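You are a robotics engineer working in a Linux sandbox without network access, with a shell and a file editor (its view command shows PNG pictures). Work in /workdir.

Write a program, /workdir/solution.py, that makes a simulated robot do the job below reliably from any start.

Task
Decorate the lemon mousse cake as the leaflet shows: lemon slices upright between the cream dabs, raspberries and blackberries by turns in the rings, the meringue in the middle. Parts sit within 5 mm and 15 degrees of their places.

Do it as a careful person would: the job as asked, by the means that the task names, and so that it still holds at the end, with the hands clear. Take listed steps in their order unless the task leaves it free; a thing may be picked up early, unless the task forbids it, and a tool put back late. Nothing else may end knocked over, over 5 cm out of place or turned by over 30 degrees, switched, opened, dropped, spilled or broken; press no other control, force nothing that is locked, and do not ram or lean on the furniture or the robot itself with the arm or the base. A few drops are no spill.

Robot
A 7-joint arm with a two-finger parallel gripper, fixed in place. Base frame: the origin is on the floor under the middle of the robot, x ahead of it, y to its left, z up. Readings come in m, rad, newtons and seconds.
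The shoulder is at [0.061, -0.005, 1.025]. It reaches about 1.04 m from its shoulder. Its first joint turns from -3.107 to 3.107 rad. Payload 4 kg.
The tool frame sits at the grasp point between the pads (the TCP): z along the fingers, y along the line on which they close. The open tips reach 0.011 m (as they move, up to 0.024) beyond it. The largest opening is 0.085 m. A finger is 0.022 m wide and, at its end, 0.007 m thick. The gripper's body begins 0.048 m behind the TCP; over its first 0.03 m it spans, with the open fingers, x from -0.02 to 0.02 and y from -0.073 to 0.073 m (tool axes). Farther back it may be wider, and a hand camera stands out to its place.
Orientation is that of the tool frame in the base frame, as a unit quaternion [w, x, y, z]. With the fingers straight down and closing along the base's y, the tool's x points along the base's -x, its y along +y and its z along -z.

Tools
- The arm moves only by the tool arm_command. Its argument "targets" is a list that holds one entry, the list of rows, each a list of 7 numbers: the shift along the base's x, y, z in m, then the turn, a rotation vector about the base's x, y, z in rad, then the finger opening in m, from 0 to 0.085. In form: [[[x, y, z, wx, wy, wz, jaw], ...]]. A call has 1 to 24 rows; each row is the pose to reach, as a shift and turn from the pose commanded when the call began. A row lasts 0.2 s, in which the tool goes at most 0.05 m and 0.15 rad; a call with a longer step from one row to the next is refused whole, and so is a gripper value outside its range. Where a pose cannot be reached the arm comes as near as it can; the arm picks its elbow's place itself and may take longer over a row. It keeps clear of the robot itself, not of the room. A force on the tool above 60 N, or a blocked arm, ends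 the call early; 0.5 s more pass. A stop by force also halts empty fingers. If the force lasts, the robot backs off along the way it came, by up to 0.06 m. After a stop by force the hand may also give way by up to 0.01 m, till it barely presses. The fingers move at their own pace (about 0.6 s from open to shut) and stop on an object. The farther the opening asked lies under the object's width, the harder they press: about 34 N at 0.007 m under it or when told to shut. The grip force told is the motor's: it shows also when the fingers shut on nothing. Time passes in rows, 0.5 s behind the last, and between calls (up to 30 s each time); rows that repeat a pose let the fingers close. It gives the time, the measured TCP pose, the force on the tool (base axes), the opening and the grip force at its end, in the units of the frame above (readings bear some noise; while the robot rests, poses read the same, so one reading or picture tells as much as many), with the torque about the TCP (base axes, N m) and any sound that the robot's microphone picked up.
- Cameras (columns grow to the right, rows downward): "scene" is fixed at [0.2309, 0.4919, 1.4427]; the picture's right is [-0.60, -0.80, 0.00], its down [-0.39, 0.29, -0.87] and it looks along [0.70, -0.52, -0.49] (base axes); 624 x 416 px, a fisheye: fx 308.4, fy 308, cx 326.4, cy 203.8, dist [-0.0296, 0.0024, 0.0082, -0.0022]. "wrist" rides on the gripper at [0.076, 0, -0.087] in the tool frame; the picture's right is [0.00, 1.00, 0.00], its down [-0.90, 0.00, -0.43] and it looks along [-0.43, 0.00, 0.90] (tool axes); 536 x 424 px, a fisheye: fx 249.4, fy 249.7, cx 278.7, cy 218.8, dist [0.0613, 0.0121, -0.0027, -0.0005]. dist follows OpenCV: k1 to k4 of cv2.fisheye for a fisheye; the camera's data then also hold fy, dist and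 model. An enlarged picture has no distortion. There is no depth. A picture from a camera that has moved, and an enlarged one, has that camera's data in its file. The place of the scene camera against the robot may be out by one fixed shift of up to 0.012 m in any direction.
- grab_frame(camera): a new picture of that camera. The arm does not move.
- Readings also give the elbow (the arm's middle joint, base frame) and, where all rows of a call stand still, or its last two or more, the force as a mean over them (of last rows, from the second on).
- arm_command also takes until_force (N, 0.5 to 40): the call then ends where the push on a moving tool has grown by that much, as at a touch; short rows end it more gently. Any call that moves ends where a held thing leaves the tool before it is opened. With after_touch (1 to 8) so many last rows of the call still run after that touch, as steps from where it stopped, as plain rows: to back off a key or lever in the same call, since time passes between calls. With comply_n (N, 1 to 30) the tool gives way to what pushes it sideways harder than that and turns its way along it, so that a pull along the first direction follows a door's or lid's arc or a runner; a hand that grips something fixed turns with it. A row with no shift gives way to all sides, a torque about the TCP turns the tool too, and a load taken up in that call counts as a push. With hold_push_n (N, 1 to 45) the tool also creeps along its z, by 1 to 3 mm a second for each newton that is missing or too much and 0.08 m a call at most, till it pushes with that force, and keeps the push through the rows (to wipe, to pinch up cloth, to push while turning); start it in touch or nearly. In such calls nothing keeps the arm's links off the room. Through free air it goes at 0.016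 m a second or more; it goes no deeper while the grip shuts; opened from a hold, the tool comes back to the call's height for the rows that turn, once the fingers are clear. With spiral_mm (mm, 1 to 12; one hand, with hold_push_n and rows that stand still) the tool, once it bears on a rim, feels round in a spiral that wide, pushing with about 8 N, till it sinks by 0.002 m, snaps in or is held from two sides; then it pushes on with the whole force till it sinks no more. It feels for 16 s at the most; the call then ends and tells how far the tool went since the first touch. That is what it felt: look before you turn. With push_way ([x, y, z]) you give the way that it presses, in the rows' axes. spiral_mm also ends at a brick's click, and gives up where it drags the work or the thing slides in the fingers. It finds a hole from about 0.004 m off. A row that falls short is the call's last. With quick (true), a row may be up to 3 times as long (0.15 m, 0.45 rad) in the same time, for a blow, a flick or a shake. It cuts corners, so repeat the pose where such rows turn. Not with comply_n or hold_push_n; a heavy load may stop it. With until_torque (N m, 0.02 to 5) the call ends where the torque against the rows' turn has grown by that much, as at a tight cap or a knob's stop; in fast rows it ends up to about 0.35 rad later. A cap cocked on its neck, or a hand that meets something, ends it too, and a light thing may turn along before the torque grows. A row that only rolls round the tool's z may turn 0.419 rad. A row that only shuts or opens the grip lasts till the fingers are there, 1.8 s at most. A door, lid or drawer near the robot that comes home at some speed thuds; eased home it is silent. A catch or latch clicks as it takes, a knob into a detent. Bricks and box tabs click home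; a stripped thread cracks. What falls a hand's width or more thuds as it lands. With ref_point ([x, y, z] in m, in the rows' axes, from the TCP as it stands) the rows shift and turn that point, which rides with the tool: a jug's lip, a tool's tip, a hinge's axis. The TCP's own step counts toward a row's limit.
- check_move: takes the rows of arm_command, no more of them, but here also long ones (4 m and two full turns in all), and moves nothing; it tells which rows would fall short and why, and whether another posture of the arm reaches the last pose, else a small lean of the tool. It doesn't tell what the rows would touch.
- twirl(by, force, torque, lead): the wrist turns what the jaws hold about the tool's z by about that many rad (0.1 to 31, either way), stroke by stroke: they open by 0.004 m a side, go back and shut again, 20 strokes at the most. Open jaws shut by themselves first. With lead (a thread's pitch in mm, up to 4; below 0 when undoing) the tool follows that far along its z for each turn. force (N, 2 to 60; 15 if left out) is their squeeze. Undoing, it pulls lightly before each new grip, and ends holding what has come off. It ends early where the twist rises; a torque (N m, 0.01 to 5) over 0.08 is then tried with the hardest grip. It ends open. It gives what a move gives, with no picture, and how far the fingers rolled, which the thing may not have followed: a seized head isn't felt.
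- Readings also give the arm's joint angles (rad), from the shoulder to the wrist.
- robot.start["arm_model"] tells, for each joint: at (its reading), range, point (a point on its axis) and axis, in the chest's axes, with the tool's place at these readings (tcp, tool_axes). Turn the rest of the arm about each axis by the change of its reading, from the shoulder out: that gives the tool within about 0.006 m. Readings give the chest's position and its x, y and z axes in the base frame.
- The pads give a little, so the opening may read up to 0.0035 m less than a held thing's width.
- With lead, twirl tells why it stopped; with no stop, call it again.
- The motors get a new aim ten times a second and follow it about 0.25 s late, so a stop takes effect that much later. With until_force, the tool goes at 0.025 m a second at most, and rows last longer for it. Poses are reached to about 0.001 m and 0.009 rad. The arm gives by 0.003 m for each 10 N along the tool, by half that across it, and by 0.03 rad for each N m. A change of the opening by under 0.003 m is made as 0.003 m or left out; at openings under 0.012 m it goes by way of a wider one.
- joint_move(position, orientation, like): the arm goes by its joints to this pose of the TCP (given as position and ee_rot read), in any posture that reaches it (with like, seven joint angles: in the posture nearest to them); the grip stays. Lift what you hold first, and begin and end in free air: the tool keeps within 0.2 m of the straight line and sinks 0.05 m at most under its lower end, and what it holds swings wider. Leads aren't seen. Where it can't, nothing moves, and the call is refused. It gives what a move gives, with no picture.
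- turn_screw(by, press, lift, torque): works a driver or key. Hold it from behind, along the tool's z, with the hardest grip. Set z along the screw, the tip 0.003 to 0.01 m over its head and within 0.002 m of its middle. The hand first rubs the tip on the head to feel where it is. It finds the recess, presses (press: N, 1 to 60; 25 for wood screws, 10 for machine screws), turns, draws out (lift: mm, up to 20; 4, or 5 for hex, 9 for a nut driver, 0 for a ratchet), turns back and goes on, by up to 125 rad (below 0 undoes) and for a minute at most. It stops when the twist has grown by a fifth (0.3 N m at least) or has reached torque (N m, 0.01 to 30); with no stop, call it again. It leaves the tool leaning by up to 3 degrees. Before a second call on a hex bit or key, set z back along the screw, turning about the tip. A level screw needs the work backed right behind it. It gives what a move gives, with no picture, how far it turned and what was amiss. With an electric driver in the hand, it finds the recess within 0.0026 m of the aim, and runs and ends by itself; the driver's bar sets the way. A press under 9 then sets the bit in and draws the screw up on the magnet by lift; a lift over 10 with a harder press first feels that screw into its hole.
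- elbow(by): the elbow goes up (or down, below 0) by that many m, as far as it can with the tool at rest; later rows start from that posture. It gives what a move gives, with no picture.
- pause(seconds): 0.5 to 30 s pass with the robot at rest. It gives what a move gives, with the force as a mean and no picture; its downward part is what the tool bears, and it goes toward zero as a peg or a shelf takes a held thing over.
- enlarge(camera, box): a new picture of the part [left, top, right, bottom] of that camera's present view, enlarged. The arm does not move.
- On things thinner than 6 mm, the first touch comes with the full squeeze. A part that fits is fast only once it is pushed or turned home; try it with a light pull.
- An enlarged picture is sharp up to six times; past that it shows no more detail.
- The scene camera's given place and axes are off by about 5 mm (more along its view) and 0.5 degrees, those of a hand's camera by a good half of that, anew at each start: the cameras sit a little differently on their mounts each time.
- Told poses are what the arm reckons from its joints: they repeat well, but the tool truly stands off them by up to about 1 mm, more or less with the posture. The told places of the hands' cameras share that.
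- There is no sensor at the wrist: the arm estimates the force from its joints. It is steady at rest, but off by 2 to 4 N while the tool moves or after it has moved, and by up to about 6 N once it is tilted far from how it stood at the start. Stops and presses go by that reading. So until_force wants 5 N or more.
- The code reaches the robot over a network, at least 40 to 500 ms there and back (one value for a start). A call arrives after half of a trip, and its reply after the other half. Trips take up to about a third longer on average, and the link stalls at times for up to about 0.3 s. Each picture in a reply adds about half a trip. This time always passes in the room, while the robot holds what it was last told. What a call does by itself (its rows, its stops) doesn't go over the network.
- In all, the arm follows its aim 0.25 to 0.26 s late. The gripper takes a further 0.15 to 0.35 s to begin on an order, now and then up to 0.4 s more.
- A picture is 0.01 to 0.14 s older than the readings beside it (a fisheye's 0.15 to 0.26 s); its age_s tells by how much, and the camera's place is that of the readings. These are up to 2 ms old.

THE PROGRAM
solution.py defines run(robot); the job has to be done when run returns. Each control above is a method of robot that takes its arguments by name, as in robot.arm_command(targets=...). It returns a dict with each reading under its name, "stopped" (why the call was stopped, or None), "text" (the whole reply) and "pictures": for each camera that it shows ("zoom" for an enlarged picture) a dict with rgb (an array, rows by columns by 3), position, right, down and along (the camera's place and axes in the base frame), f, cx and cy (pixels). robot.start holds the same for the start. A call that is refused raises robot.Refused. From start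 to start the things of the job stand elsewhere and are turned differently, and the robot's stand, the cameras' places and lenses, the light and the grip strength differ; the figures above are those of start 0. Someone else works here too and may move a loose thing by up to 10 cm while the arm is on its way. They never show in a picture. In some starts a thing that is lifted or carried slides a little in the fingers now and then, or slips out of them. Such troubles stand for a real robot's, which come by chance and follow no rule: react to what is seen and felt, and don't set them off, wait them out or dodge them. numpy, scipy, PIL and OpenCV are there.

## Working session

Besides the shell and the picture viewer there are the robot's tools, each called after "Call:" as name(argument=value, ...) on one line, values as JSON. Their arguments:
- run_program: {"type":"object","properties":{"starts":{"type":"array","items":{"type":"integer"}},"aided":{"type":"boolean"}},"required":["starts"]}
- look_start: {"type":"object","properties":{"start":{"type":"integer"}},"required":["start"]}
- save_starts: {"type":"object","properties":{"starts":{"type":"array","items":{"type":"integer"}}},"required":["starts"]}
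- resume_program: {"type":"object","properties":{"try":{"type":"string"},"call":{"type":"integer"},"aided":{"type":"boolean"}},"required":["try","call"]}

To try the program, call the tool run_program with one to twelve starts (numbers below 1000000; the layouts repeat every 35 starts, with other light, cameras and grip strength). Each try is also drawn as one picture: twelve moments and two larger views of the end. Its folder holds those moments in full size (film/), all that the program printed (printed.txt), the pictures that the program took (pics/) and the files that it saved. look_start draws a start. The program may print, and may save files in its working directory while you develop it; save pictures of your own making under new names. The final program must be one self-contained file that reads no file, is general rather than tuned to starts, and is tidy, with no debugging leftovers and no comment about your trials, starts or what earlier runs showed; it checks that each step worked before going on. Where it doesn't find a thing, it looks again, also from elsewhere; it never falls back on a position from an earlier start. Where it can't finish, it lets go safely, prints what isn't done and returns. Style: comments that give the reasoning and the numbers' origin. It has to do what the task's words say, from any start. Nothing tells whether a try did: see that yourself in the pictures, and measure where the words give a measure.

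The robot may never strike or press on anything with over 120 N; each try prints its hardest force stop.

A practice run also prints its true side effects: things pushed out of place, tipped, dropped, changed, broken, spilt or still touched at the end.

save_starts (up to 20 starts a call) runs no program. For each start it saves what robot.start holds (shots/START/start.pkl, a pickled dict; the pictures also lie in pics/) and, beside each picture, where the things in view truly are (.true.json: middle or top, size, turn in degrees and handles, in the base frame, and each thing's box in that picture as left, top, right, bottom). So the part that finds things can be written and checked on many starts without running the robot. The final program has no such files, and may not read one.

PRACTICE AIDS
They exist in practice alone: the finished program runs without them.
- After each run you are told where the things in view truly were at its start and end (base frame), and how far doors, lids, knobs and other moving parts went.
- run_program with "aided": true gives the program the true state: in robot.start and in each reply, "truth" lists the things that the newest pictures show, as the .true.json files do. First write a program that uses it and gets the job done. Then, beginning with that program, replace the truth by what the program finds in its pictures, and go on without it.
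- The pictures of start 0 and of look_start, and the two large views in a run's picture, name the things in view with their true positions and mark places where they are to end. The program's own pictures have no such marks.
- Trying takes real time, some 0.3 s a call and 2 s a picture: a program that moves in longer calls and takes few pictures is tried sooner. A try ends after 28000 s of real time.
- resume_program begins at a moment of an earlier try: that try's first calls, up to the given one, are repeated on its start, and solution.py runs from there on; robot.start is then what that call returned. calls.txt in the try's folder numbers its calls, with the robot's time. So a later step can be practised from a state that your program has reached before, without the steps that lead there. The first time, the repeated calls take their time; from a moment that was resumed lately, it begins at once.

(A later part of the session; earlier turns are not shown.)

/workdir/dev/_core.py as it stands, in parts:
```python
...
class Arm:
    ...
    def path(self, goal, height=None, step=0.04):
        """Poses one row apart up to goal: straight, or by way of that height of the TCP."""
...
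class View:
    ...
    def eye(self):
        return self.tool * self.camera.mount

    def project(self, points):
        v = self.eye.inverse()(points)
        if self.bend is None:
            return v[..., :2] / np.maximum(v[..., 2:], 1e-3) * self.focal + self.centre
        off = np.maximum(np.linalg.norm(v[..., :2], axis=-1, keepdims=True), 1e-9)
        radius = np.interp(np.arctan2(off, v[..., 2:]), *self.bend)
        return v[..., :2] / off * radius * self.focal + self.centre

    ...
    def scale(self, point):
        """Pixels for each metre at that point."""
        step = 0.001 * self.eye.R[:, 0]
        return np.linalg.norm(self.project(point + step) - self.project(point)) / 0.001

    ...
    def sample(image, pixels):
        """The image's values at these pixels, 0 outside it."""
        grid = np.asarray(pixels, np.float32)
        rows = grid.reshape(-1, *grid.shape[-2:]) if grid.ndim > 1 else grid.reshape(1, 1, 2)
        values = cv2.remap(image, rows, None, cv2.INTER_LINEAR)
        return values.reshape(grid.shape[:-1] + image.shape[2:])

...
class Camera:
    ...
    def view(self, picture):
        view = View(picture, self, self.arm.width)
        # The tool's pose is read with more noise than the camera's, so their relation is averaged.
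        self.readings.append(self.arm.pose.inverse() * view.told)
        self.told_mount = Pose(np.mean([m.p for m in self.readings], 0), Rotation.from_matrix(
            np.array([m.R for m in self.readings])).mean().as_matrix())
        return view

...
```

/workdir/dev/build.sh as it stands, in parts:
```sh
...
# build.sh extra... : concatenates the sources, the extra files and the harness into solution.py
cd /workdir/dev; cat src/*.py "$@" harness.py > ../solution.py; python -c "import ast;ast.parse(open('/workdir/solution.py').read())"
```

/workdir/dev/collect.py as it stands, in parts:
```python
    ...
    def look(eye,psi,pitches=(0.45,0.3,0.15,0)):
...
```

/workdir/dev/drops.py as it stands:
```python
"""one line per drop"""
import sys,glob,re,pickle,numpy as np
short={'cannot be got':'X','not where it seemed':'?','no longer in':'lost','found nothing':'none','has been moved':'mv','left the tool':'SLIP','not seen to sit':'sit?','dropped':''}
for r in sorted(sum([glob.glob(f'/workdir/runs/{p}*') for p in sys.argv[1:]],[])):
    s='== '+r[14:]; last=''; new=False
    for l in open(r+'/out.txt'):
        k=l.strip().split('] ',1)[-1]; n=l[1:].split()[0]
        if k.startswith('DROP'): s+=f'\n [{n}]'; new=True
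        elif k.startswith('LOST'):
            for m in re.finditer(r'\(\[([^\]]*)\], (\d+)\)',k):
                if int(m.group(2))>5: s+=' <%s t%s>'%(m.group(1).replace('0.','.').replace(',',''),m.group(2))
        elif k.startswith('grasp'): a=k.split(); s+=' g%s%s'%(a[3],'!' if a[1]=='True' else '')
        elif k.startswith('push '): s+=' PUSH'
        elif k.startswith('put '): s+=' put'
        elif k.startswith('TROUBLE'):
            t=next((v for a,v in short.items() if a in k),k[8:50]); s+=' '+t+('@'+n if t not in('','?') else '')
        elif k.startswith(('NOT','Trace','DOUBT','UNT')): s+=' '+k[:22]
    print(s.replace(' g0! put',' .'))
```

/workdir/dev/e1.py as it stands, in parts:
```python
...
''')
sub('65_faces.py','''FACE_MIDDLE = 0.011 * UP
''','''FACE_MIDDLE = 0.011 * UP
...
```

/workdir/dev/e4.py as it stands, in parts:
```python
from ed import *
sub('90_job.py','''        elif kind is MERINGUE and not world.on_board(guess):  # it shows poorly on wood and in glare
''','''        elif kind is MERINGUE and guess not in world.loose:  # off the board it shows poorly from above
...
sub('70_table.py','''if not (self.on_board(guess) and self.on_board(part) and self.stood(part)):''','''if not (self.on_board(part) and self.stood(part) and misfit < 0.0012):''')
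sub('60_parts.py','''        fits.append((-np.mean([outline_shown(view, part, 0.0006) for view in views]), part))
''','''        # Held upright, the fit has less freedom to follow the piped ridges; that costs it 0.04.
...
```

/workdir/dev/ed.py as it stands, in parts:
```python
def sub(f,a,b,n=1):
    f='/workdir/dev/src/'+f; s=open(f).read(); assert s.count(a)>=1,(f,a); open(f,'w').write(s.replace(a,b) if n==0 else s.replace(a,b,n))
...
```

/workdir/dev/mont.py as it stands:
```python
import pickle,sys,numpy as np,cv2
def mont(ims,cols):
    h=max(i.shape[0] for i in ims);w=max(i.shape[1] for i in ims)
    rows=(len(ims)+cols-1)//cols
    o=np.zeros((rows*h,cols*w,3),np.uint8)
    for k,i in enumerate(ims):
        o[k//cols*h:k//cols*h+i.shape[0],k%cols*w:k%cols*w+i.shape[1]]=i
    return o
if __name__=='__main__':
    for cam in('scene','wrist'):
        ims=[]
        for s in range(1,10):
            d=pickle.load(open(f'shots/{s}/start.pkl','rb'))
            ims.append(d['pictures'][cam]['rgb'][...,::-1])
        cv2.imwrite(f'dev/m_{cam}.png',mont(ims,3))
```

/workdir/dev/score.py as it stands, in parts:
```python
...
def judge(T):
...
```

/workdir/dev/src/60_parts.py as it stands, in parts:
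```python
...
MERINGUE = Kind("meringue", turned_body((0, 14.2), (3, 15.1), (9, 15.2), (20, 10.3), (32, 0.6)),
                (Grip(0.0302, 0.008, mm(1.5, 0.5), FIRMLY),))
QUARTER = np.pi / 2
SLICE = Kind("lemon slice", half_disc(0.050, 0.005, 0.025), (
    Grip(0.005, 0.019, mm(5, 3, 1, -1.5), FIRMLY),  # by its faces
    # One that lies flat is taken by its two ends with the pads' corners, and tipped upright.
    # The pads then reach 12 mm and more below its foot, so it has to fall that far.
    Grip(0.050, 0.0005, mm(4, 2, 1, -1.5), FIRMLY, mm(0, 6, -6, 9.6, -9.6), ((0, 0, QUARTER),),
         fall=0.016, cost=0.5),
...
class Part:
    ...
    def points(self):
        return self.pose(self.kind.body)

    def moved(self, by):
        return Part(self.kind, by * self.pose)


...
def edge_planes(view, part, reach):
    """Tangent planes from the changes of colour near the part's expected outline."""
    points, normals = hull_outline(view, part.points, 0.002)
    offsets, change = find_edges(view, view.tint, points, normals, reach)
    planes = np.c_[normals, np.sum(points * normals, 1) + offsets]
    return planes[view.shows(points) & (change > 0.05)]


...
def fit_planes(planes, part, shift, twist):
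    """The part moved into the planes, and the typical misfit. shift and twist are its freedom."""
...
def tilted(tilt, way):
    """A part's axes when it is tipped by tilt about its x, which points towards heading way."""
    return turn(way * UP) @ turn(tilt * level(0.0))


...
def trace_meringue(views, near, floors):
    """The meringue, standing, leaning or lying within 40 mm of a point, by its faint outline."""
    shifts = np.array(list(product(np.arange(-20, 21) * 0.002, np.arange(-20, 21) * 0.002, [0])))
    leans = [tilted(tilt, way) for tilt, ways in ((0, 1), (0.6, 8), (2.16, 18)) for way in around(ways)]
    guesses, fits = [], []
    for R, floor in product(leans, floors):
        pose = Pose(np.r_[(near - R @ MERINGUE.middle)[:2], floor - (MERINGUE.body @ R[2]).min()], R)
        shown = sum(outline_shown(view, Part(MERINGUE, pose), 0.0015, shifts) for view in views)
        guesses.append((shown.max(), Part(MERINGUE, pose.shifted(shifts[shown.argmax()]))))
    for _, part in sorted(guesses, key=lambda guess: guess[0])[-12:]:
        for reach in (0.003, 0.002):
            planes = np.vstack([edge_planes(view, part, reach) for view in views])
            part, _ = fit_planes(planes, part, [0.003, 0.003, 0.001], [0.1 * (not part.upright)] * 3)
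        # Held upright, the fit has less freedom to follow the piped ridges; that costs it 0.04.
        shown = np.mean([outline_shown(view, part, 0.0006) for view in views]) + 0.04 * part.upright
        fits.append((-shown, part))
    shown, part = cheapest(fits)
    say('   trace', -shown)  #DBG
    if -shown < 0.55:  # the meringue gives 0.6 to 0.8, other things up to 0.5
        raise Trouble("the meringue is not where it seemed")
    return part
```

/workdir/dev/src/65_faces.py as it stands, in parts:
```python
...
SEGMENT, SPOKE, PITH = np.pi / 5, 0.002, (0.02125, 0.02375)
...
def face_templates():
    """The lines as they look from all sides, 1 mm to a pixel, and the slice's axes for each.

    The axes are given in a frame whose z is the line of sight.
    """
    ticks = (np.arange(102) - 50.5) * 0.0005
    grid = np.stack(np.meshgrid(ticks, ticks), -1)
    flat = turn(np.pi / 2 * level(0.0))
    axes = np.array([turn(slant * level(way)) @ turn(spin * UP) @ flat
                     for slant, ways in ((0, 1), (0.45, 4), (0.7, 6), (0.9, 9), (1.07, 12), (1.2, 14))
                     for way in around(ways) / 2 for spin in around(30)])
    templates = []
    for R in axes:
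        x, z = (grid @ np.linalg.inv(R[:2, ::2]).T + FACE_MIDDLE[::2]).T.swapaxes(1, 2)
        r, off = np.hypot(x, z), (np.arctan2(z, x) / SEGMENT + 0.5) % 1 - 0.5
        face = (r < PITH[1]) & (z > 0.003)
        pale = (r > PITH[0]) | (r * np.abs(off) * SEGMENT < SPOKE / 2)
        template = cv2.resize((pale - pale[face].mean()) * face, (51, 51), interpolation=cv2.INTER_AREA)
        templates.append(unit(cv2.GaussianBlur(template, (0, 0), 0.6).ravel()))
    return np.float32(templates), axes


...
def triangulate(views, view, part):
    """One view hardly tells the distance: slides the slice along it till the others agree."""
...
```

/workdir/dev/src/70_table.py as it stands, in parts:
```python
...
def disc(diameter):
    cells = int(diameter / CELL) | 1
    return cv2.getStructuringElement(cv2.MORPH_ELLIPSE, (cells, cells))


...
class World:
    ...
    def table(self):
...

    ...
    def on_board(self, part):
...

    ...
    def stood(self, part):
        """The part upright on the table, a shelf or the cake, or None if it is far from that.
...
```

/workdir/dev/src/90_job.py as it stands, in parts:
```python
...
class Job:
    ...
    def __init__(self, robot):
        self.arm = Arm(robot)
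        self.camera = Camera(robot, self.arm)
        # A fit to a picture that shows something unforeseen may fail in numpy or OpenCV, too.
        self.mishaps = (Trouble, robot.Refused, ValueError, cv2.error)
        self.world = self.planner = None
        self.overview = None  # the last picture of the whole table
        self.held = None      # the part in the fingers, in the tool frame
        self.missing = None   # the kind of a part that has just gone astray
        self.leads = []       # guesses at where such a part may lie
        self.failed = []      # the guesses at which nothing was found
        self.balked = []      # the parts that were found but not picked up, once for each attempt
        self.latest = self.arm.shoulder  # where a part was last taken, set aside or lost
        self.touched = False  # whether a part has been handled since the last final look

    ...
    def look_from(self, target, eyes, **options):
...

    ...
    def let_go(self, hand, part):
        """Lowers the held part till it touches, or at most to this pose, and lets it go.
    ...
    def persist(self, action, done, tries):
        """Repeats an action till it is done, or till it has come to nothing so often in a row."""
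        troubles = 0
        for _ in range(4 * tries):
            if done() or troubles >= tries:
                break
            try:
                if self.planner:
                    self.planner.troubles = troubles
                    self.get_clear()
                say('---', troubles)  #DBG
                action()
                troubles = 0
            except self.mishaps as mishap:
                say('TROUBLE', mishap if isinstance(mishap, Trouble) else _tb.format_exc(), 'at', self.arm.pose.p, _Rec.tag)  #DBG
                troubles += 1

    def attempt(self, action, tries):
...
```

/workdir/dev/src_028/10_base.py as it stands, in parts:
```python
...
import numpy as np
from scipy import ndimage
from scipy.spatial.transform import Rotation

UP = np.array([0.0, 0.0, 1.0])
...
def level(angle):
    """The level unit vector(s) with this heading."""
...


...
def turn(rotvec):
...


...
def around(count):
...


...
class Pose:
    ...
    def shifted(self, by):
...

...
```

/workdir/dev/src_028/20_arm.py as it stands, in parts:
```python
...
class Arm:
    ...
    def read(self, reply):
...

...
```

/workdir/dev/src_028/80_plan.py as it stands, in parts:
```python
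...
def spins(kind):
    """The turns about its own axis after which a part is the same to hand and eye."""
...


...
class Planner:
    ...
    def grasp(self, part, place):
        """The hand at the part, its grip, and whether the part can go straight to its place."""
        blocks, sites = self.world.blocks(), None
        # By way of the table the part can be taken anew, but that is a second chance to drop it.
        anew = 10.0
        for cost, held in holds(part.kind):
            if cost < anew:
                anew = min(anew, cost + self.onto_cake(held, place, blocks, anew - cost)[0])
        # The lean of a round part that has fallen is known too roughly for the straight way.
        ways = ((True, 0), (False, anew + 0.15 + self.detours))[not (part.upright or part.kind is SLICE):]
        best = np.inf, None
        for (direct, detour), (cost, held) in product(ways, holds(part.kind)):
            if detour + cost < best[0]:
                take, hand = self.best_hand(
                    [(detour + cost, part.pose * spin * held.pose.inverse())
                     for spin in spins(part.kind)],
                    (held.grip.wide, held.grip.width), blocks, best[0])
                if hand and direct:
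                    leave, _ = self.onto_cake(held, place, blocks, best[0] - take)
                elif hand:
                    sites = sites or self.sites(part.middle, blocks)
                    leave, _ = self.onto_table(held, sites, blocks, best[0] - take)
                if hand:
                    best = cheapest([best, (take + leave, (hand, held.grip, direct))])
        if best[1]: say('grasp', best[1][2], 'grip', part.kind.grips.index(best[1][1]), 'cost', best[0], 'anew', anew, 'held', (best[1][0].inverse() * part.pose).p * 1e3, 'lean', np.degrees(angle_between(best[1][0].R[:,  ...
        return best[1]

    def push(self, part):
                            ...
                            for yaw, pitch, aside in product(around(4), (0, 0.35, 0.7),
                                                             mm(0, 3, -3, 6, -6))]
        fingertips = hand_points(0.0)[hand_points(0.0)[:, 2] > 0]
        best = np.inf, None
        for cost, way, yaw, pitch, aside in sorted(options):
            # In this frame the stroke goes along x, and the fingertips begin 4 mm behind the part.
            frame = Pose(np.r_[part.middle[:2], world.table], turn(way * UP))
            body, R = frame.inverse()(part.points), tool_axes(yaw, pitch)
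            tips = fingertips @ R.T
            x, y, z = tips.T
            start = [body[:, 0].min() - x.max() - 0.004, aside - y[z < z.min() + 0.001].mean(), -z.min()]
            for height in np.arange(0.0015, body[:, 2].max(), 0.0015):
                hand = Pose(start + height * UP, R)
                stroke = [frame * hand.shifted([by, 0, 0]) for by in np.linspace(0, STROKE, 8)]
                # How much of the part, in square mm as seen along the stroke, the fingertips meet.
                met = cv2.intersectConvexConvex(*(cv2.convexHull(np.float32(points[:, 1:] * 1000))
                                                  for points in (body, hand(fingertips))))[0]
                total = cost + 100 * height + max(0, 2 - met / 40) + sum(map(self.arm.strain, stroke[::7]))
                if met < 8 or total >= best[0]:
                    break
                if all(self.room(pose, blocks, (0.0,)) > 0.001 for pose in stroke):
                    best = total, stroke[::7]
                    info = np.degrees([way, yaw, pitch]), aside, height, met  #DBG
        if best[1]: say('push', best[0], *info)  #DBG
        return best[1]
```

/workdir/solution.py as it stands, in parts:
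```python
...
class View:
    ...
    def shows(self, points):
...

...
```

```bash
cd /workdir/dev && ./py drops.py 031 | cut -c1-300; grep -h "trace\|locate meringue" ../runs/031_start52/out.txt | cut -c1-120; cp -r src src_031; sed -n '/def locate/,$p' src/70_table.py
```

```text
== 031_start43 .
 [28]  g0! SLIP@53 put
== 031_start44 UNTANGLE [-0.049  0.37 .
 [31]  <.656 .309 .755 t98> g0 .
== 031_start45 .
 [28]  <.523 .322 .76 t20> .
== 031_start50 g0! SLIP@26
 [29]  <.658 .18 .751 t124> g0 g0 .
== 031_start51 .
 [28]  .
== 031_start52 .
 [28]  <.601 .339 .751 t124> g0 g0 none@121 <.741 .022 .751 t124> ? ? ? ? g0 .
[17 32] locate meringue [0.7339 0.2456 0.7485] tilt 0 misfit 0.6536 99 err [0.9 0.6 0.5] t0
[44 73]    trace 0.8177
[44 73] locate meringue [0.5919 0.3483 0.7597] tilt 122 misfit 0.5858 99 err [ 0.6 -0.2  0.2] t124
[73 127]    trace 0.5874
[73 127] locate meringue [0.7431 0.0267 0.7615] tilt 139 misfit 0.8598 81 err [-6.1  8.3 -6.7] t90
[138 216]    trace 0.28
[144 230]    trace 0.302
[150 243]    trace 0.4256
[156 257]    trace 0.3601
[162 271]    trace 0.6818
[162 271] locate meringue [0.7415 0.0346 0.7594] tilt 128 misfit 0.6975 85 err [ 0.4  0.1 -1.6] t124
[193 331]    trace 0.5929
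[193 331] locate meringue [0.6565 0.0803 0.7405] tilt 0 misfit 0.7087 63 err [0.5 0.3 0.5] t0
[222 377] locate meringue [0.4775 0.4433 0.8185] tilt 0 misfit 0.907 64 err [ 0.5 -0.7  0.5] t0
    def locate(self, guess, views):
        """The pose of the round part near this guess, from its outlines in two views."""
        kind = guess.kind
        part = Part(kind, Pose(guess.middle - kind.middle, np.eye(3)))
        # The meringue's outline is much the same either way up, so it is first taken as upright:
        # if it has fallen over, that puts it 14 mm too high.
        for reach in (0.008, 0.004, 0.002) if kind is MERINGUE else ():
            planes = self.outline(views, part, reach)
            part, misfit = fit_planes(planes, part, [0.01] * 3, [0] * 3)
            if reach == 0.002: say('   upright z', (part.pose.p[2] - self.floor(part.pose.p)) * 1e3, misfit * 1e3)  #DBG
        if kind is MERINGUE and not self.on_cake(guess):
            if not (self.on_board(part) and self.stood(part) and misfit < 0.0012):
                part = trace_meringue(views, guess.middle, (self.table, self.table + SHELF))
                planes = self.outline(views, part, 0.002)
                _, misfit = fit_planes(planes, part, [0] * 3, [0] * 3)
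        elif kind is not MERINGUE or not self.stood(part):
            planes = self.outline(views, part, None)
            part, misfit = search_planes(planes, kind)
        say('   raw tilt', kind.name, round(np.degrees(part.tilt)), err(part))  #DBG
        if stood := self.stood(part):
            part, misfit = fit_planes(planes, stood, [0.01, 0.01, 0], [0, 0, 0])
        say('locate', kind.name, part.pose.p, 'tilt', round(np.degrees(part.tilt)), 'misfit', misfit * 1e3, len(planes), err(part))  #DBG
        # A true fit is within 0.7 mm as a rule; the meringue's patch on the cake is more ragged.
        ragged = kind is MERINGUE and self.on_cake(part)
        if len(planes) < 30 or misfit > (0.0017 if ragged else 0.0012):
            raise Trouble(f"what lies there has not the shape of a {kind.name}")
        # Of its like turns, take the one with a level x.
        return Part(kind, Pose(part.pose.p, tilted(part.tilt, heading(part.axis) + np.pi / 2)))
```

```bash
cd /workdir/dev && cat > src/00_doc.py <<'E'
"""Decorates the lemon mousse cake as its leaflet shows.

The leaflet's steps, in their order: the meringue in the middle ring, six lemon slices upright
between the cream dabs, three raspberries in every other ring, three blackberries in the rest.

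All is measured with the hand camera, whose mount is first calibrated on the cake and the
fingertips. For each part the robot maps the table, measures the part in two close views, chooses
a grip that is clear of things both where the part lies and where it is to go, sets it down by
touch and looks whether it sits right. A part that lies on its side is first stood up on the table.
Whatever goes wrong, such as a slip or a thing that has been moved, leads to a fresh look.

Lengths are in m and angles in rad, in the base frame unless another is named.
"""

E
cat > e5.py <<'E'
from ed import *
sub('90_job.py','''        self.mishaps = (Trouble, robot.Refused, ValueError, cv2.error)
''','''        self.mishaps = (Trouble, robot.Refused, ValueError, IndexError, ArithmeticError, cv2.error)
''')
sub('90_job.py','''                troubles += 1
''','''                print(f"Looking again: {mishap}")
                troubles += 1
''')
sub('20_arm.py','x','x') if 0 else None
sub('70_table.py','''            if not (self.on_board(part) and self.stood(part) and misfit < 0.0012):
''','''            # Only the white board shows its edges so clearly that this fit can be trusted.
            if not (self.on_board(part) and self.stood(part) and misfit < 0.0012):
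''')
E
./py e5.py; cat > final.sh <<'E'
#!/bin/bash
# final.sh : the sources without their debug lines
cd /workdir/dev; cat src/*.py | grep -v '#DBG$' | python -c "
import sys,re
s=sys.stdin.read().rstrip('\n')+'\n'; s=re.sub(r'\n{4,}','\n\n\n',s); open('/workdir/solution.py','w').write(s)
import ast; ast.parse(s)"
E
chmod +x final.sh; ./final.sh; cat > lint.py <<'E'
import ast,re,collections,builtins
s=open('/workdir/solution.py').read(); t=ast.parse(s)
L=s.split('\n'); print(len(L),'lines; over 100:',[(i+1,len(l)) for i,l in enumerate(L) if len(l)>100])
words=collections.Counter(re.findall(r'[A-Za-z_]\w*',re.sub(r'#.*','',s)))
for n in ast.walk(t):
    if isinstance(n,(ast.FunctionDef,ast.ClassDef)) and words[n.name]<2 and not n.name.startswith('__'): print('unused def',n.name)
    if isinstance(n,ast.FunctionDef):
        st={x.id for x in ast.walk(n) if isinstance(x,ast.Name) and isinstance(x.ctx,ast.Store)}|{a.arg for a in n.args.args}
        ld={x.id for x in ast.walk(n) if isinstance(x,ast.Name) and isinstance(x.ctx,ast.Load)}
        u=st-ld-{'_','self'}
        if u: print('unused in',n.name,u)
G={x.id for x in ast.walk(t) if isinstance(x,ast.Name) and isinstance(x.ctx,ast.Store)}|{n.name for n in ast.walk(t) if isinstance(n,(ast.FunctionDef,ast.ClassDef))}|{a.arg for a in ast.walk(t) if isinstance(a,ast.arg)}|{a.asname or a.name for a in ast.walk(t) if isinstance(a,ast.alias)}|{n.name for n in ast.walk(t) if isinstance(n,ast.ExceptHandler)}|set(dir(builtins))
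print('undefined',{x.id for x in ast.walk(t) if isinstance(x,ast.Name)}-G)
print('single use',[w for w in G if w and words[w]==1 and w not in dir(builtins)])
A=collections.Counter(x.attr for x in ast.walk(t) if isinstance(x,ast.Attribute) and isinstance(x.ctx,ast.Load))
print('attr never read',{x.attr for x in ast.walk(t) if isinstance(x,ast.Attribute) and isinstance(x.ctx,ast.Store) and not A[x.attr]})
print([ (i+1,l.strip()) for i,l in enumerate(L) if re.search(r'\b(truth|trial|debug|DBG|say\(|_Rec|open\(|pickle)',l)])
E
python lint.py
```

```text
2112 lines; over 100: [(921, 104), (924, 101), (930, 101), (1015, 102), (1023, 104), (1043, 103), (1045, 105), (1074, 101), (1217, 104), (1507, 101), (1623, 101), (1635, 106), (1648, 106), (1687, 105), (1694, 107), (1795, 101), (1811, 103), (1913, 102), (2000, 105)]
undefined set()
single use ['__call__', '__mul__']
attr never read set()
[]
```

```bash
cd /workdir && awk 'length>100{print NR": "$0}' solution.py
```

```text
921:     leans = [tilted(tilt, way) for tilt, ways in ((0, 1), (0.6, 8), (2.16, 18)) for way in around(ways)]
924:         pose = Pose(np.r_[(near - R @ MERINGUE.middle)[:2], floor - (MERINGUE.body @ R[2]).min()], R)
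930:             part, _ = fit_planes(planes, part, [0.003, 0.003, 0.001], [0.1 * (not part.upright)] * 3)
1015:                      for slant, ways in ((0, 1), (0.45, 4), (0.7, 6), (0.9, 9), (1.07, 12), (1.2, 14))
1023:         template = cv2.resize((pale - pale[face].mean()) * face, (51, 51), interpolation=cv2.INTER_AREA)
1043:     patch = view.sample(cv2.GaussianBlur(lines, (0, 0), 0.0005 * view.scale(near)), view.project(grid))
1045:     scores = np.lib.stride_tricks.sliding_window_view(patch, (51, 51)).reshape(31 * 31, -1) @ templates.T
1074:             fits += [triangulate(views, view, Part(SLICE, Pose(first.p, first.R @ turn([0, by, 0]))))
1217:         sheet = cv2.morphologyEx(np.uint8(ndimage.binary_fill_holes(sheet)), cv2.MORPH_OPEN, disc(0.02))
1507:         for rotation, (rank, bite), along in product(grip.turns, enumerate(grip.bites), grip.alongs):
1623:             rests = [(0, np.eye(3))] + [(3, tilted(-QUARTER, 0.0) @ spin.R) for spin in spins(SLICE)]
1635:                 options += [(cost + 60 * drop + far + later * (cost > 1), frame * hand.shifted(drop * UP))
1648:         ways = ((True, 0), (False, anew + 0.15 + self.detours))[not (part.upright or part.kind is SLICE):]
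1687:             start = [body[:, 0].min() - x.max() - 0.004, aside - y[z < z.min() + 0.001].mean(), -z.min()]
1694:                 total = cost + 100 * height + max(0, 2 - met / 40) + sum(map(self.arm.strain, stroke[::7]))
1795:             self.look_from(middle, [(cost, middle + 0.135 * way + 0.215 * UP) for cost, way in ways],
1811:         elif kind is MERINGUE and guess not in world.loose:  # off the board it shows poorly from above
1913:                 part, _ = fit_planes(edge_planes(view, part, reach), part, [0.002, 0.002, 0], [0] * 3)
2000:         self.let_go(hand, part.moved(Pose((self.world.table - part.points[:, 2].min()) * UP, np.eye(3))))
```

```bash
cd /workdir/dev && cat > e6.py <<'E'
from ed import *
sub('60_parts.py','''    leans = [tilted(tilt, way) for tilt, ways in ((0, 1), (0.6, 8), (2.16, 18)) for way in around(ways)]
''','''    # On the plate's rim it leans by 0.6 rad; on its cone it lies at 2.16 rad.
    leans = [tilted(tilt, way)
             for tilt, ways in ((0, 1), (0.6, 8), (2.16, 18)) for way in around(ways)]
''')
sub('60_parts.py','''        pose = Pose(np.r_[(near - R @ MERINGUE.middle)[:2], floor - (MERINGUE.body @ R[2]).min()], R)
''','''        x, y, _ = near - R @ MERINGUE.middle
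        pose = Pose(np.array([x, y, floor - (MERINGUE.body @ R[2]).min()]), R)
''')
sub('60_parts.py','''        for reach in (0.003, 0.002):
            planes = np.vstack([edge_planes(view, part, reach) for view in views])
            part, _ = fit_planes(planes, part, [0.003, 0.003, 0.001], [0.1 * (not part.upright)] * 3)
''','''        twist = [0 if part.upright else 0.1] * 3
        for reach in (0.003, 0.002):
            planes = np.vstack([edge_planes(view, part, reach) for view in views])
            part, _ = fit_planes(planes, part, [0.003, 0.003, 0.001], twist)
''')
sub('65_faces.py','''    axes = np.array([turn(slant * level(way)) @ turn(spin * UP) @ flat
                     for slant, ways in ((0, 1), (0.45, 4), (0.7, 6), (0.9, 9), (1.07, 12), (1.2, 14))
                     for way in around(ways) / 2 for spin in around(30)])
''','''    slants = ((0, 1), (0.45, 4), (0.7, 6), (0.9, 9), (1.07, 12), (1.2, 14))
    axes = np.array([turn(slant * level(way)) @ turn(spin * UP) @ flat for slant, ways in slants
                     for way in around(ways) / 2 for spin in around(30)])
''')
sub('65_faces.py','''        template = cv2.resize((pale - pale[face].mean()) * face, (51, 51), interpolation=cv2.INTER_AREA)
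''','''        template = cv2.resize((pale - pale[face].mean()) * face, (51, 51),
                              interpolation=cv2.INTER_AREA)
''')
sub('65_faces.py','''    patch = view.sample(cv2.GaussianBlur(lines, (0, 0), 0.0005 * view.scale(near)), view.project(grid))
    templates, axes = face_templates()
    scores = np.lib.stride_tricks.sliding_window_view(patch, (51, 51)).reshape(31 * 31, -1) @ templates.T
''','''    blurred = cv2.GaussianBlur(lines, (0, 0), 0.0005 * view.scale(near))
    windows = sliding_window_view(view.sample(blurred, view.project(grid)), (51, 51))
    templates, axes = face_templates()
    scores = windows.reshape(31 * 31, -1) @ templates.T
''')
sub('10_base.py','''from scipy import ndimage
''','''from numpy.lib.stride_tricks import sliding_window_view
from scipy import ndimage
''')
sub('65_faces.py','''            fits += [triangulate(views, view, Part(SLICE, Pose(first.p, first.R @ turn([0, by, 0]))))
                     for by in (0, SEGMENT, -SEGMENT)]
''','''            for by in (0, SEGMENT, -SEGMENT):
                rolled = Pose(first.p, first.R @ turn([0, by, 0]))
                fits.append(triangulate(views, view, Part(SLICE, rolled)))
''')
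sub('70_table.py','''        sheet = cv2.morphologyEx(np.uint8(ndimage.binary_fill_holes(sheet)), cv2.MORPH_OPEN, disc(0.02))
''','''        sheet = cv2.morphologyEx(np.uint8(ndimage.binary_fill_holes(sheet)), cv2.MORPH_OPEN,
                                 disc(0.02))
''')
sub('80_plan.py','''        for rotation, (rank, bite), along in product(grip.turns, enumerate(grip.bites), grip.alongs):
''','''        bites = enumerate(grip.bites)
        for rotation, (rank, bite), along in product(grip.turns, bites, grip.alongs):
''')
sub('80_plan.py','''            rests = [(0, np.eye(3))] + [(3, tilted(-QUARTER, 0.0) @ spin.R) for spin in spins(SLICE)]
''','''            rests = [(0, np.eye(3)), *((3, tilted(-QUARTER, 0.0) @ s.R) for s in spins(SLICE))]
''')
sub('80_plan.py','''                options += [(cost + 60 * drop + far + later * (cost > 1), frame * hand.shifted(drop * UP))
''','''                hand = hand.shifted(drop * UP)
                options += [(cost + 60 * drop + far + later * (cost > 1), frame * hand)
''')
sub('80_plan.py','''        # The lean of a round part that has fallen is known too roughly for the straight way.
        ways = ((True, 0), (False, anew + 0.15 + self.detours))[not (part.upright or part.kind is SLICE):]
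''','''        ways = [(False, anew + 0.15 + self.detours)]
        # The lean of a round part that has fallen is known too roughly for the straight way.
        if part.upright or part.kind is SLICE:
            ways.insert(0, (True, 0))
''')
sub('80_plan.py','''            tips = fingertips @ R.T
            x, y, z = tips.T
            start = [body[:, 0].min() - x.max() - 0.004, aside - y[z < z.min() + 0.001].mean(), -z.min()]
''','''            x, y, z = R @ fingertips.T
            lowest = z < z.min() + 0.001
            start = [body[:, 0].min() - x.max() - 0.004, aside - y[lowest].mean(), -z.min()]
''')
sub('80_plan.py','''                total = cost + 100 * height + max(0, 2 - met / 40) + sum(map(self.arm.strain, stroke[::7]))
''','''                ends = stroke[0], stroke[-1]
                total = cost + 100 * height + max(0, 2 - met / 40) + sum(map(self.arm.strain, ends))
''')
sub('80_plan.py','best = total, stroke[::7]','best = total, ends')
sub('90_job.py','''            self.look_from(middle, [(cost, middle + 0.135 * way + 0.215 * UP) for cost, way in ways],
                           swings=np.arange(-2.4, 2.5, 0.3), back=0.35)
''','''            eyes = [(cost, middle + 0.135 * way + 0.215 * UP) for cost, way in ways]
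            self.look_from(middle, eyes, swings=np.arange(-2.4, 2.5, 0.3), back=0.35)
''')
sub('90_job.py','''  # off the board it shows poorly from above
''','''
            # Only on the board does it show well from above.
''')
sub('90_job.py','''                part, _ = fit_planes(edge_planes(view, part, reach), part, [0.002, 0.002, 0], [0] * 3)
''','''                planes = edge_planes(view, part, reach)
                part, _ = fit_planes(planes, part, [0.002, 0.002, 0], [0] * 3)
''')
sub('90_job.py','''        self.let_go(hand, part.moved(Pose((self.world.table - part.points[:, 2].min()) * UP, np.eye(3))))
''','''        drop = part.points[:, 2].min() - self.world.table
        self.let_go(hand, Part(part.kind, part.pose.shifted(-drop * UP)))
''')
E
./py e6.py && ./final.sh && python lint.py && cat > judge.py <<'E'
"""judge.py: reads 'truly, at the end' lines (compact or full) from stdin"""
import sys,re,numpy as np
from score import judge
N={'C':'lemon mousse cake','S':'lemon slice','R':'raspberry','B':'blackberry','M':'meringue'}
for line in sys.stdin:
    if not line.strip(): continue
    name,rest=line.split(':',1); T=[]
    for item in rest.split(';'):
        k,*v=item.split(); v=list(map(float,v))
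        T.append(dict(name=N[k],centre=np.array(v[:3])/1000,yaw=v[3] if len(v)>3 else 0))
    print(name,judge(T))
E
cp -r src src_032
```

```text
2129 lines; over 100: []
undefined set()
single use ['__call__', '__mul__']
attr never read set()
[]
```

Call:
run_program(starts=[1001,1012,1023,1034,1045,1056])

```text
start 1001: the program ran to its end; ended at 888 s after 473 calls; force stops 0; side effects: none; picture: runs/032_start1001/film.png
truly, at the start (base frame, m): lemon mousse cake middle [0.555, 0.335, 0.784], turned -41.0 degrees; lemon slice middle [0.396, 0.41, 0.76], turned -131.0 degrees; lemon slice middle [0.373, 0.43, 0.76], turned -131.0 degrees; lemon slice middle [0.349, 0.451, 0.76], turned -131.0 degrees; lemon slice middle [0.326, 0.471, 0.76], turned -131.0 degrees; lemon slice middle [0.302, 0.491, 0.76], turned -131.0 degrees; lemon slice middle [0.279, 0.512, 0.76], turned -131.0 degrees; raspberry middle [0.727, -0.037, 0.751], turned 34.0 degrees; blackberry middle [0.725, 0.241, 0.753], turned 59.0 degrees; raspberry middle [0.76, 0.127, 0.758], turned -158.0 degrees; blackberry middle [0.772, 0.031, 0.76], turned 5.0 degrees; raspberry middle [0.695, -0.003, 0.751], turned -12.0 degrees; toasted meringue middle [0.788, 0.077, 0.764], turned 142.0 degrees; fruit slice rack middle [0.337, 0.461, 0.748], turned -41.0 degrees
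truly, at the end (base frame, m): lemon mousse cake middle [0.555, 0.335, 0.784], turned -41.0 degrees; lemon slice middle [0.619, 0.357, 0.83], turned -161.0 degrees; lemon slice middle [0.568, 0.401, 0.83], turned -101.0 degrees; lemon slice middle [0.606, 0.291, 0.83], turned 139.0 degrees; lemon slice middle [0.505, 0.38, 0.83], turned 139.0 degrees; lemon slice middle [0.542, 0.269, 0.83], turned -101.0 degrees; lemon slice middle [0.492, 0.313, 0.83], turned -161.0 degrees; raspberry middle [0.505, 0.278, 0.829], turned 52.0 degrees; blackberry middle [0.481, 0.35, 0.831], turned 122.0 degrees; raspberry middle [0.63, 0.321, 0.829], turned -154.0 degrees; blackberry middle [0.606, 0.393, 0.831], turned 24.0 degrees; raspberry middle [0.531, 0.407, 0.829], turned 7.0 degrees; blackberry middle [0.58, 0.263, 0.831], turned -56.0 degrees; toasted meringue middle [0.556, 0.335, 0.834], turned 161.0 degrees; fruit slice rack middle [0.338, 0.461, 0.748], turned -41.0 degrees

start 1012: the program ran to its end; ended at 1197 s after 653 calls; force stops 0; side effects: none; picture: runs/032_start1012/film.png
truly, at the start (base frame, m): lemon mousse cake middle [0.574, 0.401, 0.784], turned -36.0 degrees; lemon slice middle [0.463, 0.556, 0.76], turned -117.0 degrees; lemon slice middle [0.435, 0.57, 0.76], turned -117.0 degrees; lemon slice middle [0.407, 0.584, 0.76], turned -117.0 degrees; lemon slice middle [0.38, 0.598, 0.76], turned -117.0 degrees; lemon slice middle [0.352, 0.613, 0.76], turned -117.0 degrees; lemon slice middle [0.325, 0.627, 0.76], turned -117.0 degrees; raspberry middle [0.88, 0.141, 0.749], turned -87.0 degrees; blackberry middle [0.649, 0.238, 0.753], turned 17.0 degrees; raspberry middle [0.663, 0.182, 0.751], turned -162.0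 degrees; blackberry middle [0.745, 0.187, 0.761], turned -131.0 degrees; raspberry middle [0.769, 0.238, 0.759], turned 102.0 degrees; blackberry middle [0.762, 0.131, 0.761], turned 32.0 degrees; toasted meringue middle [0.806, 0.18, 0.764], turned 140.0 degrees
truly, at the end (base frame, m): lemon mousse cake middle [0.574, 0.401, 0.784], turned -36.0 degrees; lemon slice middle [0.634, 0.429, 0.83], turned -156.0 degrees; lemon slice middle [0.58, 0.467, 0.83], turned -95.0 degrees; lemon slice middle [0.512, 0.374, 0.83], turned -156.0 degrees; lemon slice middle [0.567, 0.334, 0.83], turned -96.0 degrees; lemon slice middle [0.628, 0.362, 0.83], turned 144.0 degrees; lemon slice middle [0.519, 0.44, 0.83], turned 144.0 degrees; raspberry middle [0.53, 0.339, 0.829], turned -108.0 degrees; blackberry middle [0.499, 0.409, 0.831], turned 146.0 degrees; raspberry middle [0.649, 0.394, 0.829], turned -168.0 degrees; blackberry middle [0.605, 0.332, 0.831], turned -122.0 degrees; raspberry middle [0.543, 0.47, 0.829], turned 111.0 degrees; blackberry middle [0.618, 0.463, 0.831], turned 26.0 degrees; toasted meringue middle [0.574, 0.402, 0.834], turned 163.0 degrees
Looking again: a move ended early: stopped in row 3: the held thing left the tool; the commanded pose is now the measured one
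Looking again: a move ended early: stopped in row 4: the held thing left the tool; the commanded pose is now the measured one

start 1023: the program ran to its end; ended at 1053 s after 557 calls; force stops 0; side effects: none; picture: runs/032_start1023/film.png
truly, at the start (base frame, m): lemon mousse cake middle [0.581, 0.4, 0.784], turned -35.0 degrees; lemon slice middle [0.455, 0.543, 0.76], turned -144.0 degrees; lemon slice middle [0.436, 0.568, 0.76], turned -144.0 degrees; lemon slice middle [0.418, 0.593, 0.76], turned -144.0 degrees; lemon slice middle [0.4, 0.618, 0.76], turned -144.0 degrees; lemon slice middle [0.381, 0.643, 0.76], turned -144.0 degrees; lemon slice middle [0.363, 0.668, 0.76], turned -144.0 degrees; raspberry middle [0.702, 0.137, 0.751], turned 149.0 degrees; blackberry middle [0.635, 0.199, 0.753], turned -9.0 degrees; raspberry middle [0.733, 0.286, 0.759], turned -173.0 degrees; blackberry middle [0.781, 0.059, 0.753], turned 72.0 degrees; raspberry middle [0.863, 0.192, 0.751], turned 137.0 degrees; blackberry middle [0.672, 0.281, 0.75], turned 30.0 degrees; toasted meringue middle [0.804, 0.175, 0.764], turned 135.0 degrees
truly, at the end (base frame, m): lemon mousse cake middle [0.494, 0.36, 0.784], turned -34.0 degrees; lemon slice middle [0.554, 0.389, 0.83], turned -154.0 degrees; lemon slice middle [0.499, 0.426, 0.83], turned -94.0 degrees; lemon slice middle [0.55, 0.322, 0.83], turned 146.0 degrees; lemon slice middle [0.438, 0.397, 0.83], turned 146.0 degrees; lemon slice middle [0.49, 0.293, 0.83], turned -94.0 degrees; lemon slice middle [0.434, 0.33, 0.83], turned -154.0 degrees; raspberry middle [0.461, 0.427, 0.829], turned 129.0 degrees; blackberry middle [0.528, 0.291, 0.831], turned 2.0 degrees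; raspberry middle [0.569, 0.355, 0.829], turned -132.0 degrees; blackberry middle [0.536, 0.423, 0.831], turned 38.0 degrees; raspberry middle [0.451, 0.297, 0.829], turned 72.0 degrees; blackberry middle [0.418, 0.365, 0.831], turned -46.0 degrees; toasted meringue middle [0.495, 0.359, 0.834], turned 131.0 degrees
truly, parts that move: cream bakery box right side turns from 90 (shut) to 0 (open) degrees: 0 at the start, 0 to 0 on the way, 0 at the end; cream bakery box right front ear turns from 90 (shut) to 0 (open) degrees: -0 at the start, -0 to -0 on the way, -0 at the end; cream bakery box right back ear turns from 90 (shut) to 0 (open) degrees: 0 at the start, 0 to 0 on the way, 0 at the end; cream bakery box right lid wing turns from 90 (shut) to 0 (open) degrees: 0 at the start, 0 to 0 on the way, 0 at the end
Looking again: the cake has been moved

start 1034: the program ran to its end; ended at 824 s after 582 calls; force stops 0; side effects: none; picture: runs/032_start1034/film.png
truly, at the start (base frame, m): lemon mousse cake middle [0.521, 0.465, 0.784], turned -47.0 degrees; lemon slice middle [0.36, 0.588, 0.76], turned -130.0 degrees; lemon slice middle [0.336, 0.608, 0.76], turned -130.0 degrees; lemon slice middle [0.312, 0.628, 0.76], turned -130.0 degrees; lemon slice middle [0.288, 0.648, 0.76], turned -130.0 degrees; lemon slice middle [0.265, 0.668, 0.76], turned -130.0 degrees; lemon slice middle [0.241, 0.688, 0.76], turned -130.0 degrees; raspberry middle [0.614, 0.245, 0.75], turned 146.0 degrees; blackberry middle [0.631, 0.207, 0.753], turned -87.0 degrees; raspberry middle [0.634, 0.306, 0.759], turned -50.0 degrees; blackberry middle [0.815, 0.221, 0.75], turned 59.0 degrees; raspberry middle [0.686, 0.147, 0.751], turned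 55.0 degrees; blackberry middle [0.703, 0.303, 0.761], turned -16.0 degrees; toasted meringue middle [0.772, 0.281, 0.764], turned 154.0 degrees; china berry board middle [0.71, 0.269, 0.744], turned -32.0 degrees
truly, at the end (base frame, m): lemon mousse cake middle [0.521, 0.465, 0.784], turned -47.0 degrees; lemon slice middle [0.54, 0.53, 0.83], turned -107.0 degrees; lemon slice middle [0.586, 0.48, 0.83], turned -167.0 degrees; lemon slice middle [0.474, 0.515, 0.83], turned -47.0 degrees; lemon slice middle [0.566, 0.415, 0.83], turned 133.0 degrees; lemon slice middle [0.456, 0.45, 0.83], turned -167.0 degrees; lemon slice middle [0.501, 0.402, 0.83], turned -107.0 degrees; raspberry middle [0.593, 0.443, 0.829], turned -73.0 degrees; blackberry middle [0.576, 0.516, 0.831], turned 32.0 degrees; raspberry middle [0.503, 0.539, 0.829], turned -50.0 degrees; blackberry middle [0.537, 0.391, 0.831], turned -126.0 degrees; raspberry middle [0.464, 0.414, 0.829], turned 112.0 degrees; blackberry middle [0.448, 0.488, 0.831], turned 26.0 degrees; toasted meringue middle [0.521, 0.465, 0.834], turned -178.0 degrees

start 1045: the program ran to its end; ended at 1108 s after 751 calls; force stops 0; side effects: raspberry on the floor; picture: runs/032_start1045/film.png
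truly, at the start (base frame, m): lemon mousse cake middle [0.563, 0.328, 0.784], turned -51.0 degrees; lemon slice middle [0.435, 0.45, 0.76], turned -140.0 degrees; lemon slice middle [0.415, 0.473, 0.76], turned -140.0 degrees; lemon slice middle [0.395, 0.497, 0.76], turned -140.0 degrees; lemon slice middle [0.376, 0.521, 0.76], turned -140.0 degrees; lemon slice middle [0.356, 0.545, 0.76], turned -140.0 degrees; lemon slice middle [0.336, 0.569, 0.76], turned -140.0 degrees; raspberry middle [0.784, 0.196, 0.75], turned 131.0 degrees; blackberry middle [0.741, 0.246, 0.753], turned 150.0 degrees; raspberry middle [0.626, 0.144, 0.751], turned -133.0 degrees; blackberry middle [0.857, 0.124, 0.753], turned 20.0 degrees; blackberry middle [0.681, 0.085, 0.753], turned 94.0 degrees; toasted meringue middle [0.804, 0.104, 0.764], turned 135.0 degrees; fruit slice rack middle [0.385, 0.509, 0.748], turned -50.0 degrees
truly, at the end (base frame, m): lemon mousse cake middle [0.563, 0.328, 0.784], turned -51.0 degrees; lemon slice middle [0.63, 0.337, 0.83], turned -172.0 degrees; lemon slice middle [0.588, 0.391, 0.83], turned -111.0 degrees; lemon slice middle [0.605, 0.275, 0.83], turned 129.0 degrees; lemon slice middle [0.521, 0.38, 0.83], turned -51.0 degrees; lemon slice middle [0.539, 0.265, 0.83], turned -111.0 degrees; lemon slice middle [0.497, 0.317, 0.83], turned -171.0 degrees; blackberry middle [0.575, 0.252, 0.831], turned 130.0 degrees; raspberry middle [0.635, 0.3, 0.829], turned -78.0 degrees; blackberry middle [0.492, 0.354, 0.831], turned 87.0 degrees; raspberry middle [0.551, 0.402, 0.829], turned -53.0 degrees; blackberry middle [0.622, 0.376, 0.831], turned 14.0 degrees; toasted meringue middle [0.564, 0.329, 0.834], turned 160.0 degrees
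Looking again: the raspberry is not where it seemed
Looking again: the raspberry is not where it seemed
Looking again: the raspberry is not where it seemed
Looking again: the raspberry is not where it seemed
Looking again: the raspberry is not where it seemed
Looking again: the raspberry is not where it seemed
Looking again: the raspberry is not where it seemed
Looking again: the raspberry is not where it seemed
Looking again: the raspberry is not where it seemed
Looking again: the raspberry is not where it seemed
Looking again: the raspberry is not where it seemed
Looking again: the raspberry is not where it seemed
Looking again: the raspberry is not where it seemed
Looking again: the raspberry is not where it seemed
Looking again: the raspberry is not where it seemed
Looking again: the raspberry is not where it seemed
Looking again: the raspberry is not where it seemed
Looking again: the raspberry is not where it seemed
Looking again: the raspberry is not where it seemed
Looking again: the raspberry is not where it seemed
Looking again: the raspberry is not where it seemed
Not done: a raspberry is missing from its place.

start 1056: the program ran to its end; ended at 807 s after 554 calls; force stops 0; side effects: none; picture: runs/032_start1056/film.png
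truly, at the start (base frame, m): lemon mousse cake middle [0.474, 0.367, 0.784], turned 155.0 degrees; lemon slice middle [0.311, 0.465, 0.76], turned -134.0 degrees; lemon slice middle [0.289, 0.486, 0.76], turned -134.0 degrees; lemon slice middle [0.267, 0.508, 0.76], turned -134.0 degrees; lemon slice middle [0.245, 0.53, 0.76], turned -134.0 degrees; lemon slice middle [0.223, 0.551, 0.76], turned -134.0 degrees; lemon slice middle [0.2, 0.573, 0.76], turned -134.0 degrees; raspberry middle [0.605, 0.197, 0.759], turned 14.0 degrees; blackberry middle [0.654, 0.187, 0.761], turned 175.0 degrees; raspberry middle [0.733, 0.174, 0.751], turned 157.0 degrees; blackberry middle [0.651, 0.261, 0.75], turned -32.0 degrees; toasted meringue middle [0.686, 0.144, 0.764], turned 125.0 degrees; fruit slice rack middle [0.256, 0.519, 0.748], turned -44.0 degrees
truly, at the end (base frame, m): lemon mousse cake middle [0.474, 0.367, 0.784], turned 155.0 degrees; lemon slice middle [0.529, 0.405, 0.83], turned -145.0 degrees; lemon slice middle [0.469, 0.434, 0.83], turned -86.0 degrees; lemon slice middle [0.535, 0.337, 0.83], turned 155.0 degrees; lemon slice middle [0.414, 0.395, 0.83], turned 154.0 degrees; lemon slice middle [0.419, 0.329, 0.83], turned -145.0 degrees; lemon slice middle [0.48, 0.3, 0.83], turned -86.0 degrees; raspberry middle [0.55, 0.373, 0.829], turned 34.0 degrees; blackberry middle [0.507, 0.435, 0.831], turned -165.0 degrees; raspberry middle [0.442, 0.297, 0.829], turned 146.0 degrees; blackberry middle [0.398, 0.361, 0.831], turned 67.0 degrees; raspberry middle [0.431, 0.43, 0.829], turned -87.0 degrees; blackberry middle [0.517, 0.304, 0.831], turned -64.0 degrees; toasted meringue middle [0.474, 0.367, 0.834], turned 159.0 degrees
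Looking again: a move ended early: stopped in row 4: the held thing left the tool; the commanded pose is now the measured one
```

View /workdir/runs/032_start1045/film.png

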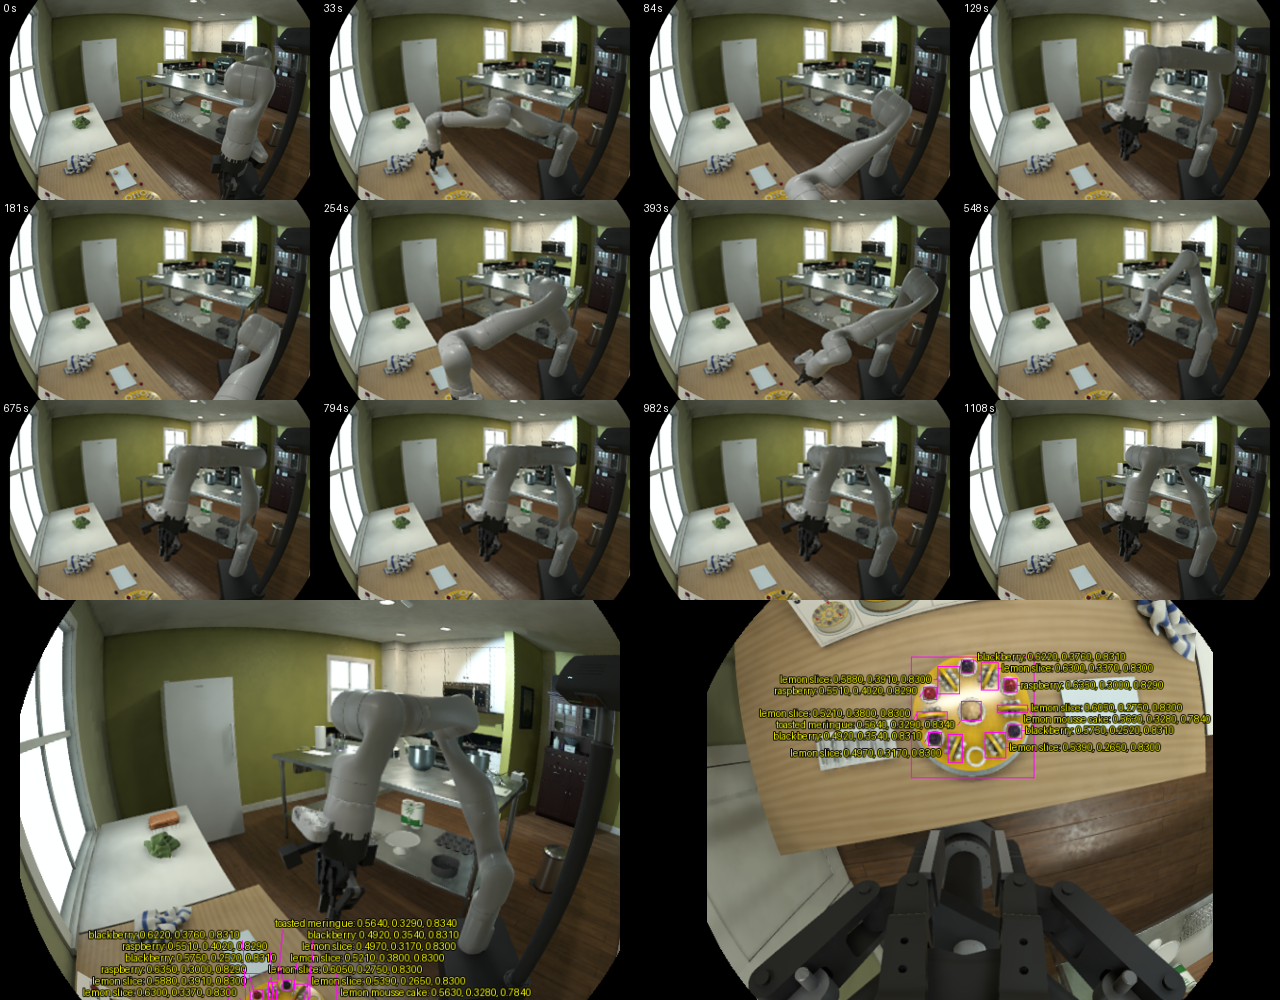

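```bash
cd /workdir/runs/032_start1045 && head -5 calls.txt | cut -c1-200; wc -l calls.txt; ls pics/*.png | wc -l; ls film
```

```text
1 5.4 s arm_command
2 6.7 s arm_command
3 6.8 s grab_frame
4 10.4 s arm_command
5 10.5 s enlarge
751 calls.txt
225
00_0s.png
01_33s.png
02_84s.png
03_129s.png
04_181s.png
05_254s.png
06_393s.png
07_548s.png
08_675s.png
09_794s.png
10_982s.png
11_1108s.png
```

```bash
cd /workdir/runs/032_start1045 && awk '$2>370 && $2<600 && ($4=="grab_frame"||$4=="enlarge"){printf "%s:%s:%s ",$1,$2,substr($4,1,1)}' calls.txt; cd /workdir/dev; cat > t_v.py <<'E'
import glob,os,cv2,sys,json,numpy as np
from mont import mont
run,a,b=sys.argv[1],int(sys.argv[2]),int(sys.argv[3]); pat=sys.argv[4] if len(sys.argv)>4 else ''
fs=sorted((int(os.path.basename(f).split('_')[0]),f) for f in glob.glob(f'/workdir/runs/{run}/pics/*{pat}.png'))
ims=[]
for n,f in fs:
    if a<=n<=b:
        im=cv2.imread(f); k=210/im.shape[0]; im=cv2.resize(im,None,fx=k,fy=k,interpolation=cv2.INTER_AREA)
        im=cv2.copyMakeBorder(im,0,0,0,max(0,266-im.shape[1]),0)[:, :266]; cv2.putText(im,str(n),(2,16),0,.6,(255,255,0),2); ims.append(im)
print(len(ims)); cv2.imwrite('a.png',mont(ims,6))
E
./py t_v.py 032_start1045 245 400
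```

```text
248:378.7:e 250:383.1:e 252:387.0:g 254:389.9:e 256:392.7:e 258:397.2:e 272:416.4:g 274:418.6:g 288:435.6:e 290:437.4:e 292:439.3:g 294:442.7:e 296:444.4:e 298:449.1:e 322:488.0:g 324:491.8:e 326:494.7:e 329:504.3:e 353:542.0:g 355:545.6:e 357:548.4:e 359:551.7:g 361:555.4:e 363:557.4:e 366:566.8:e 28
```

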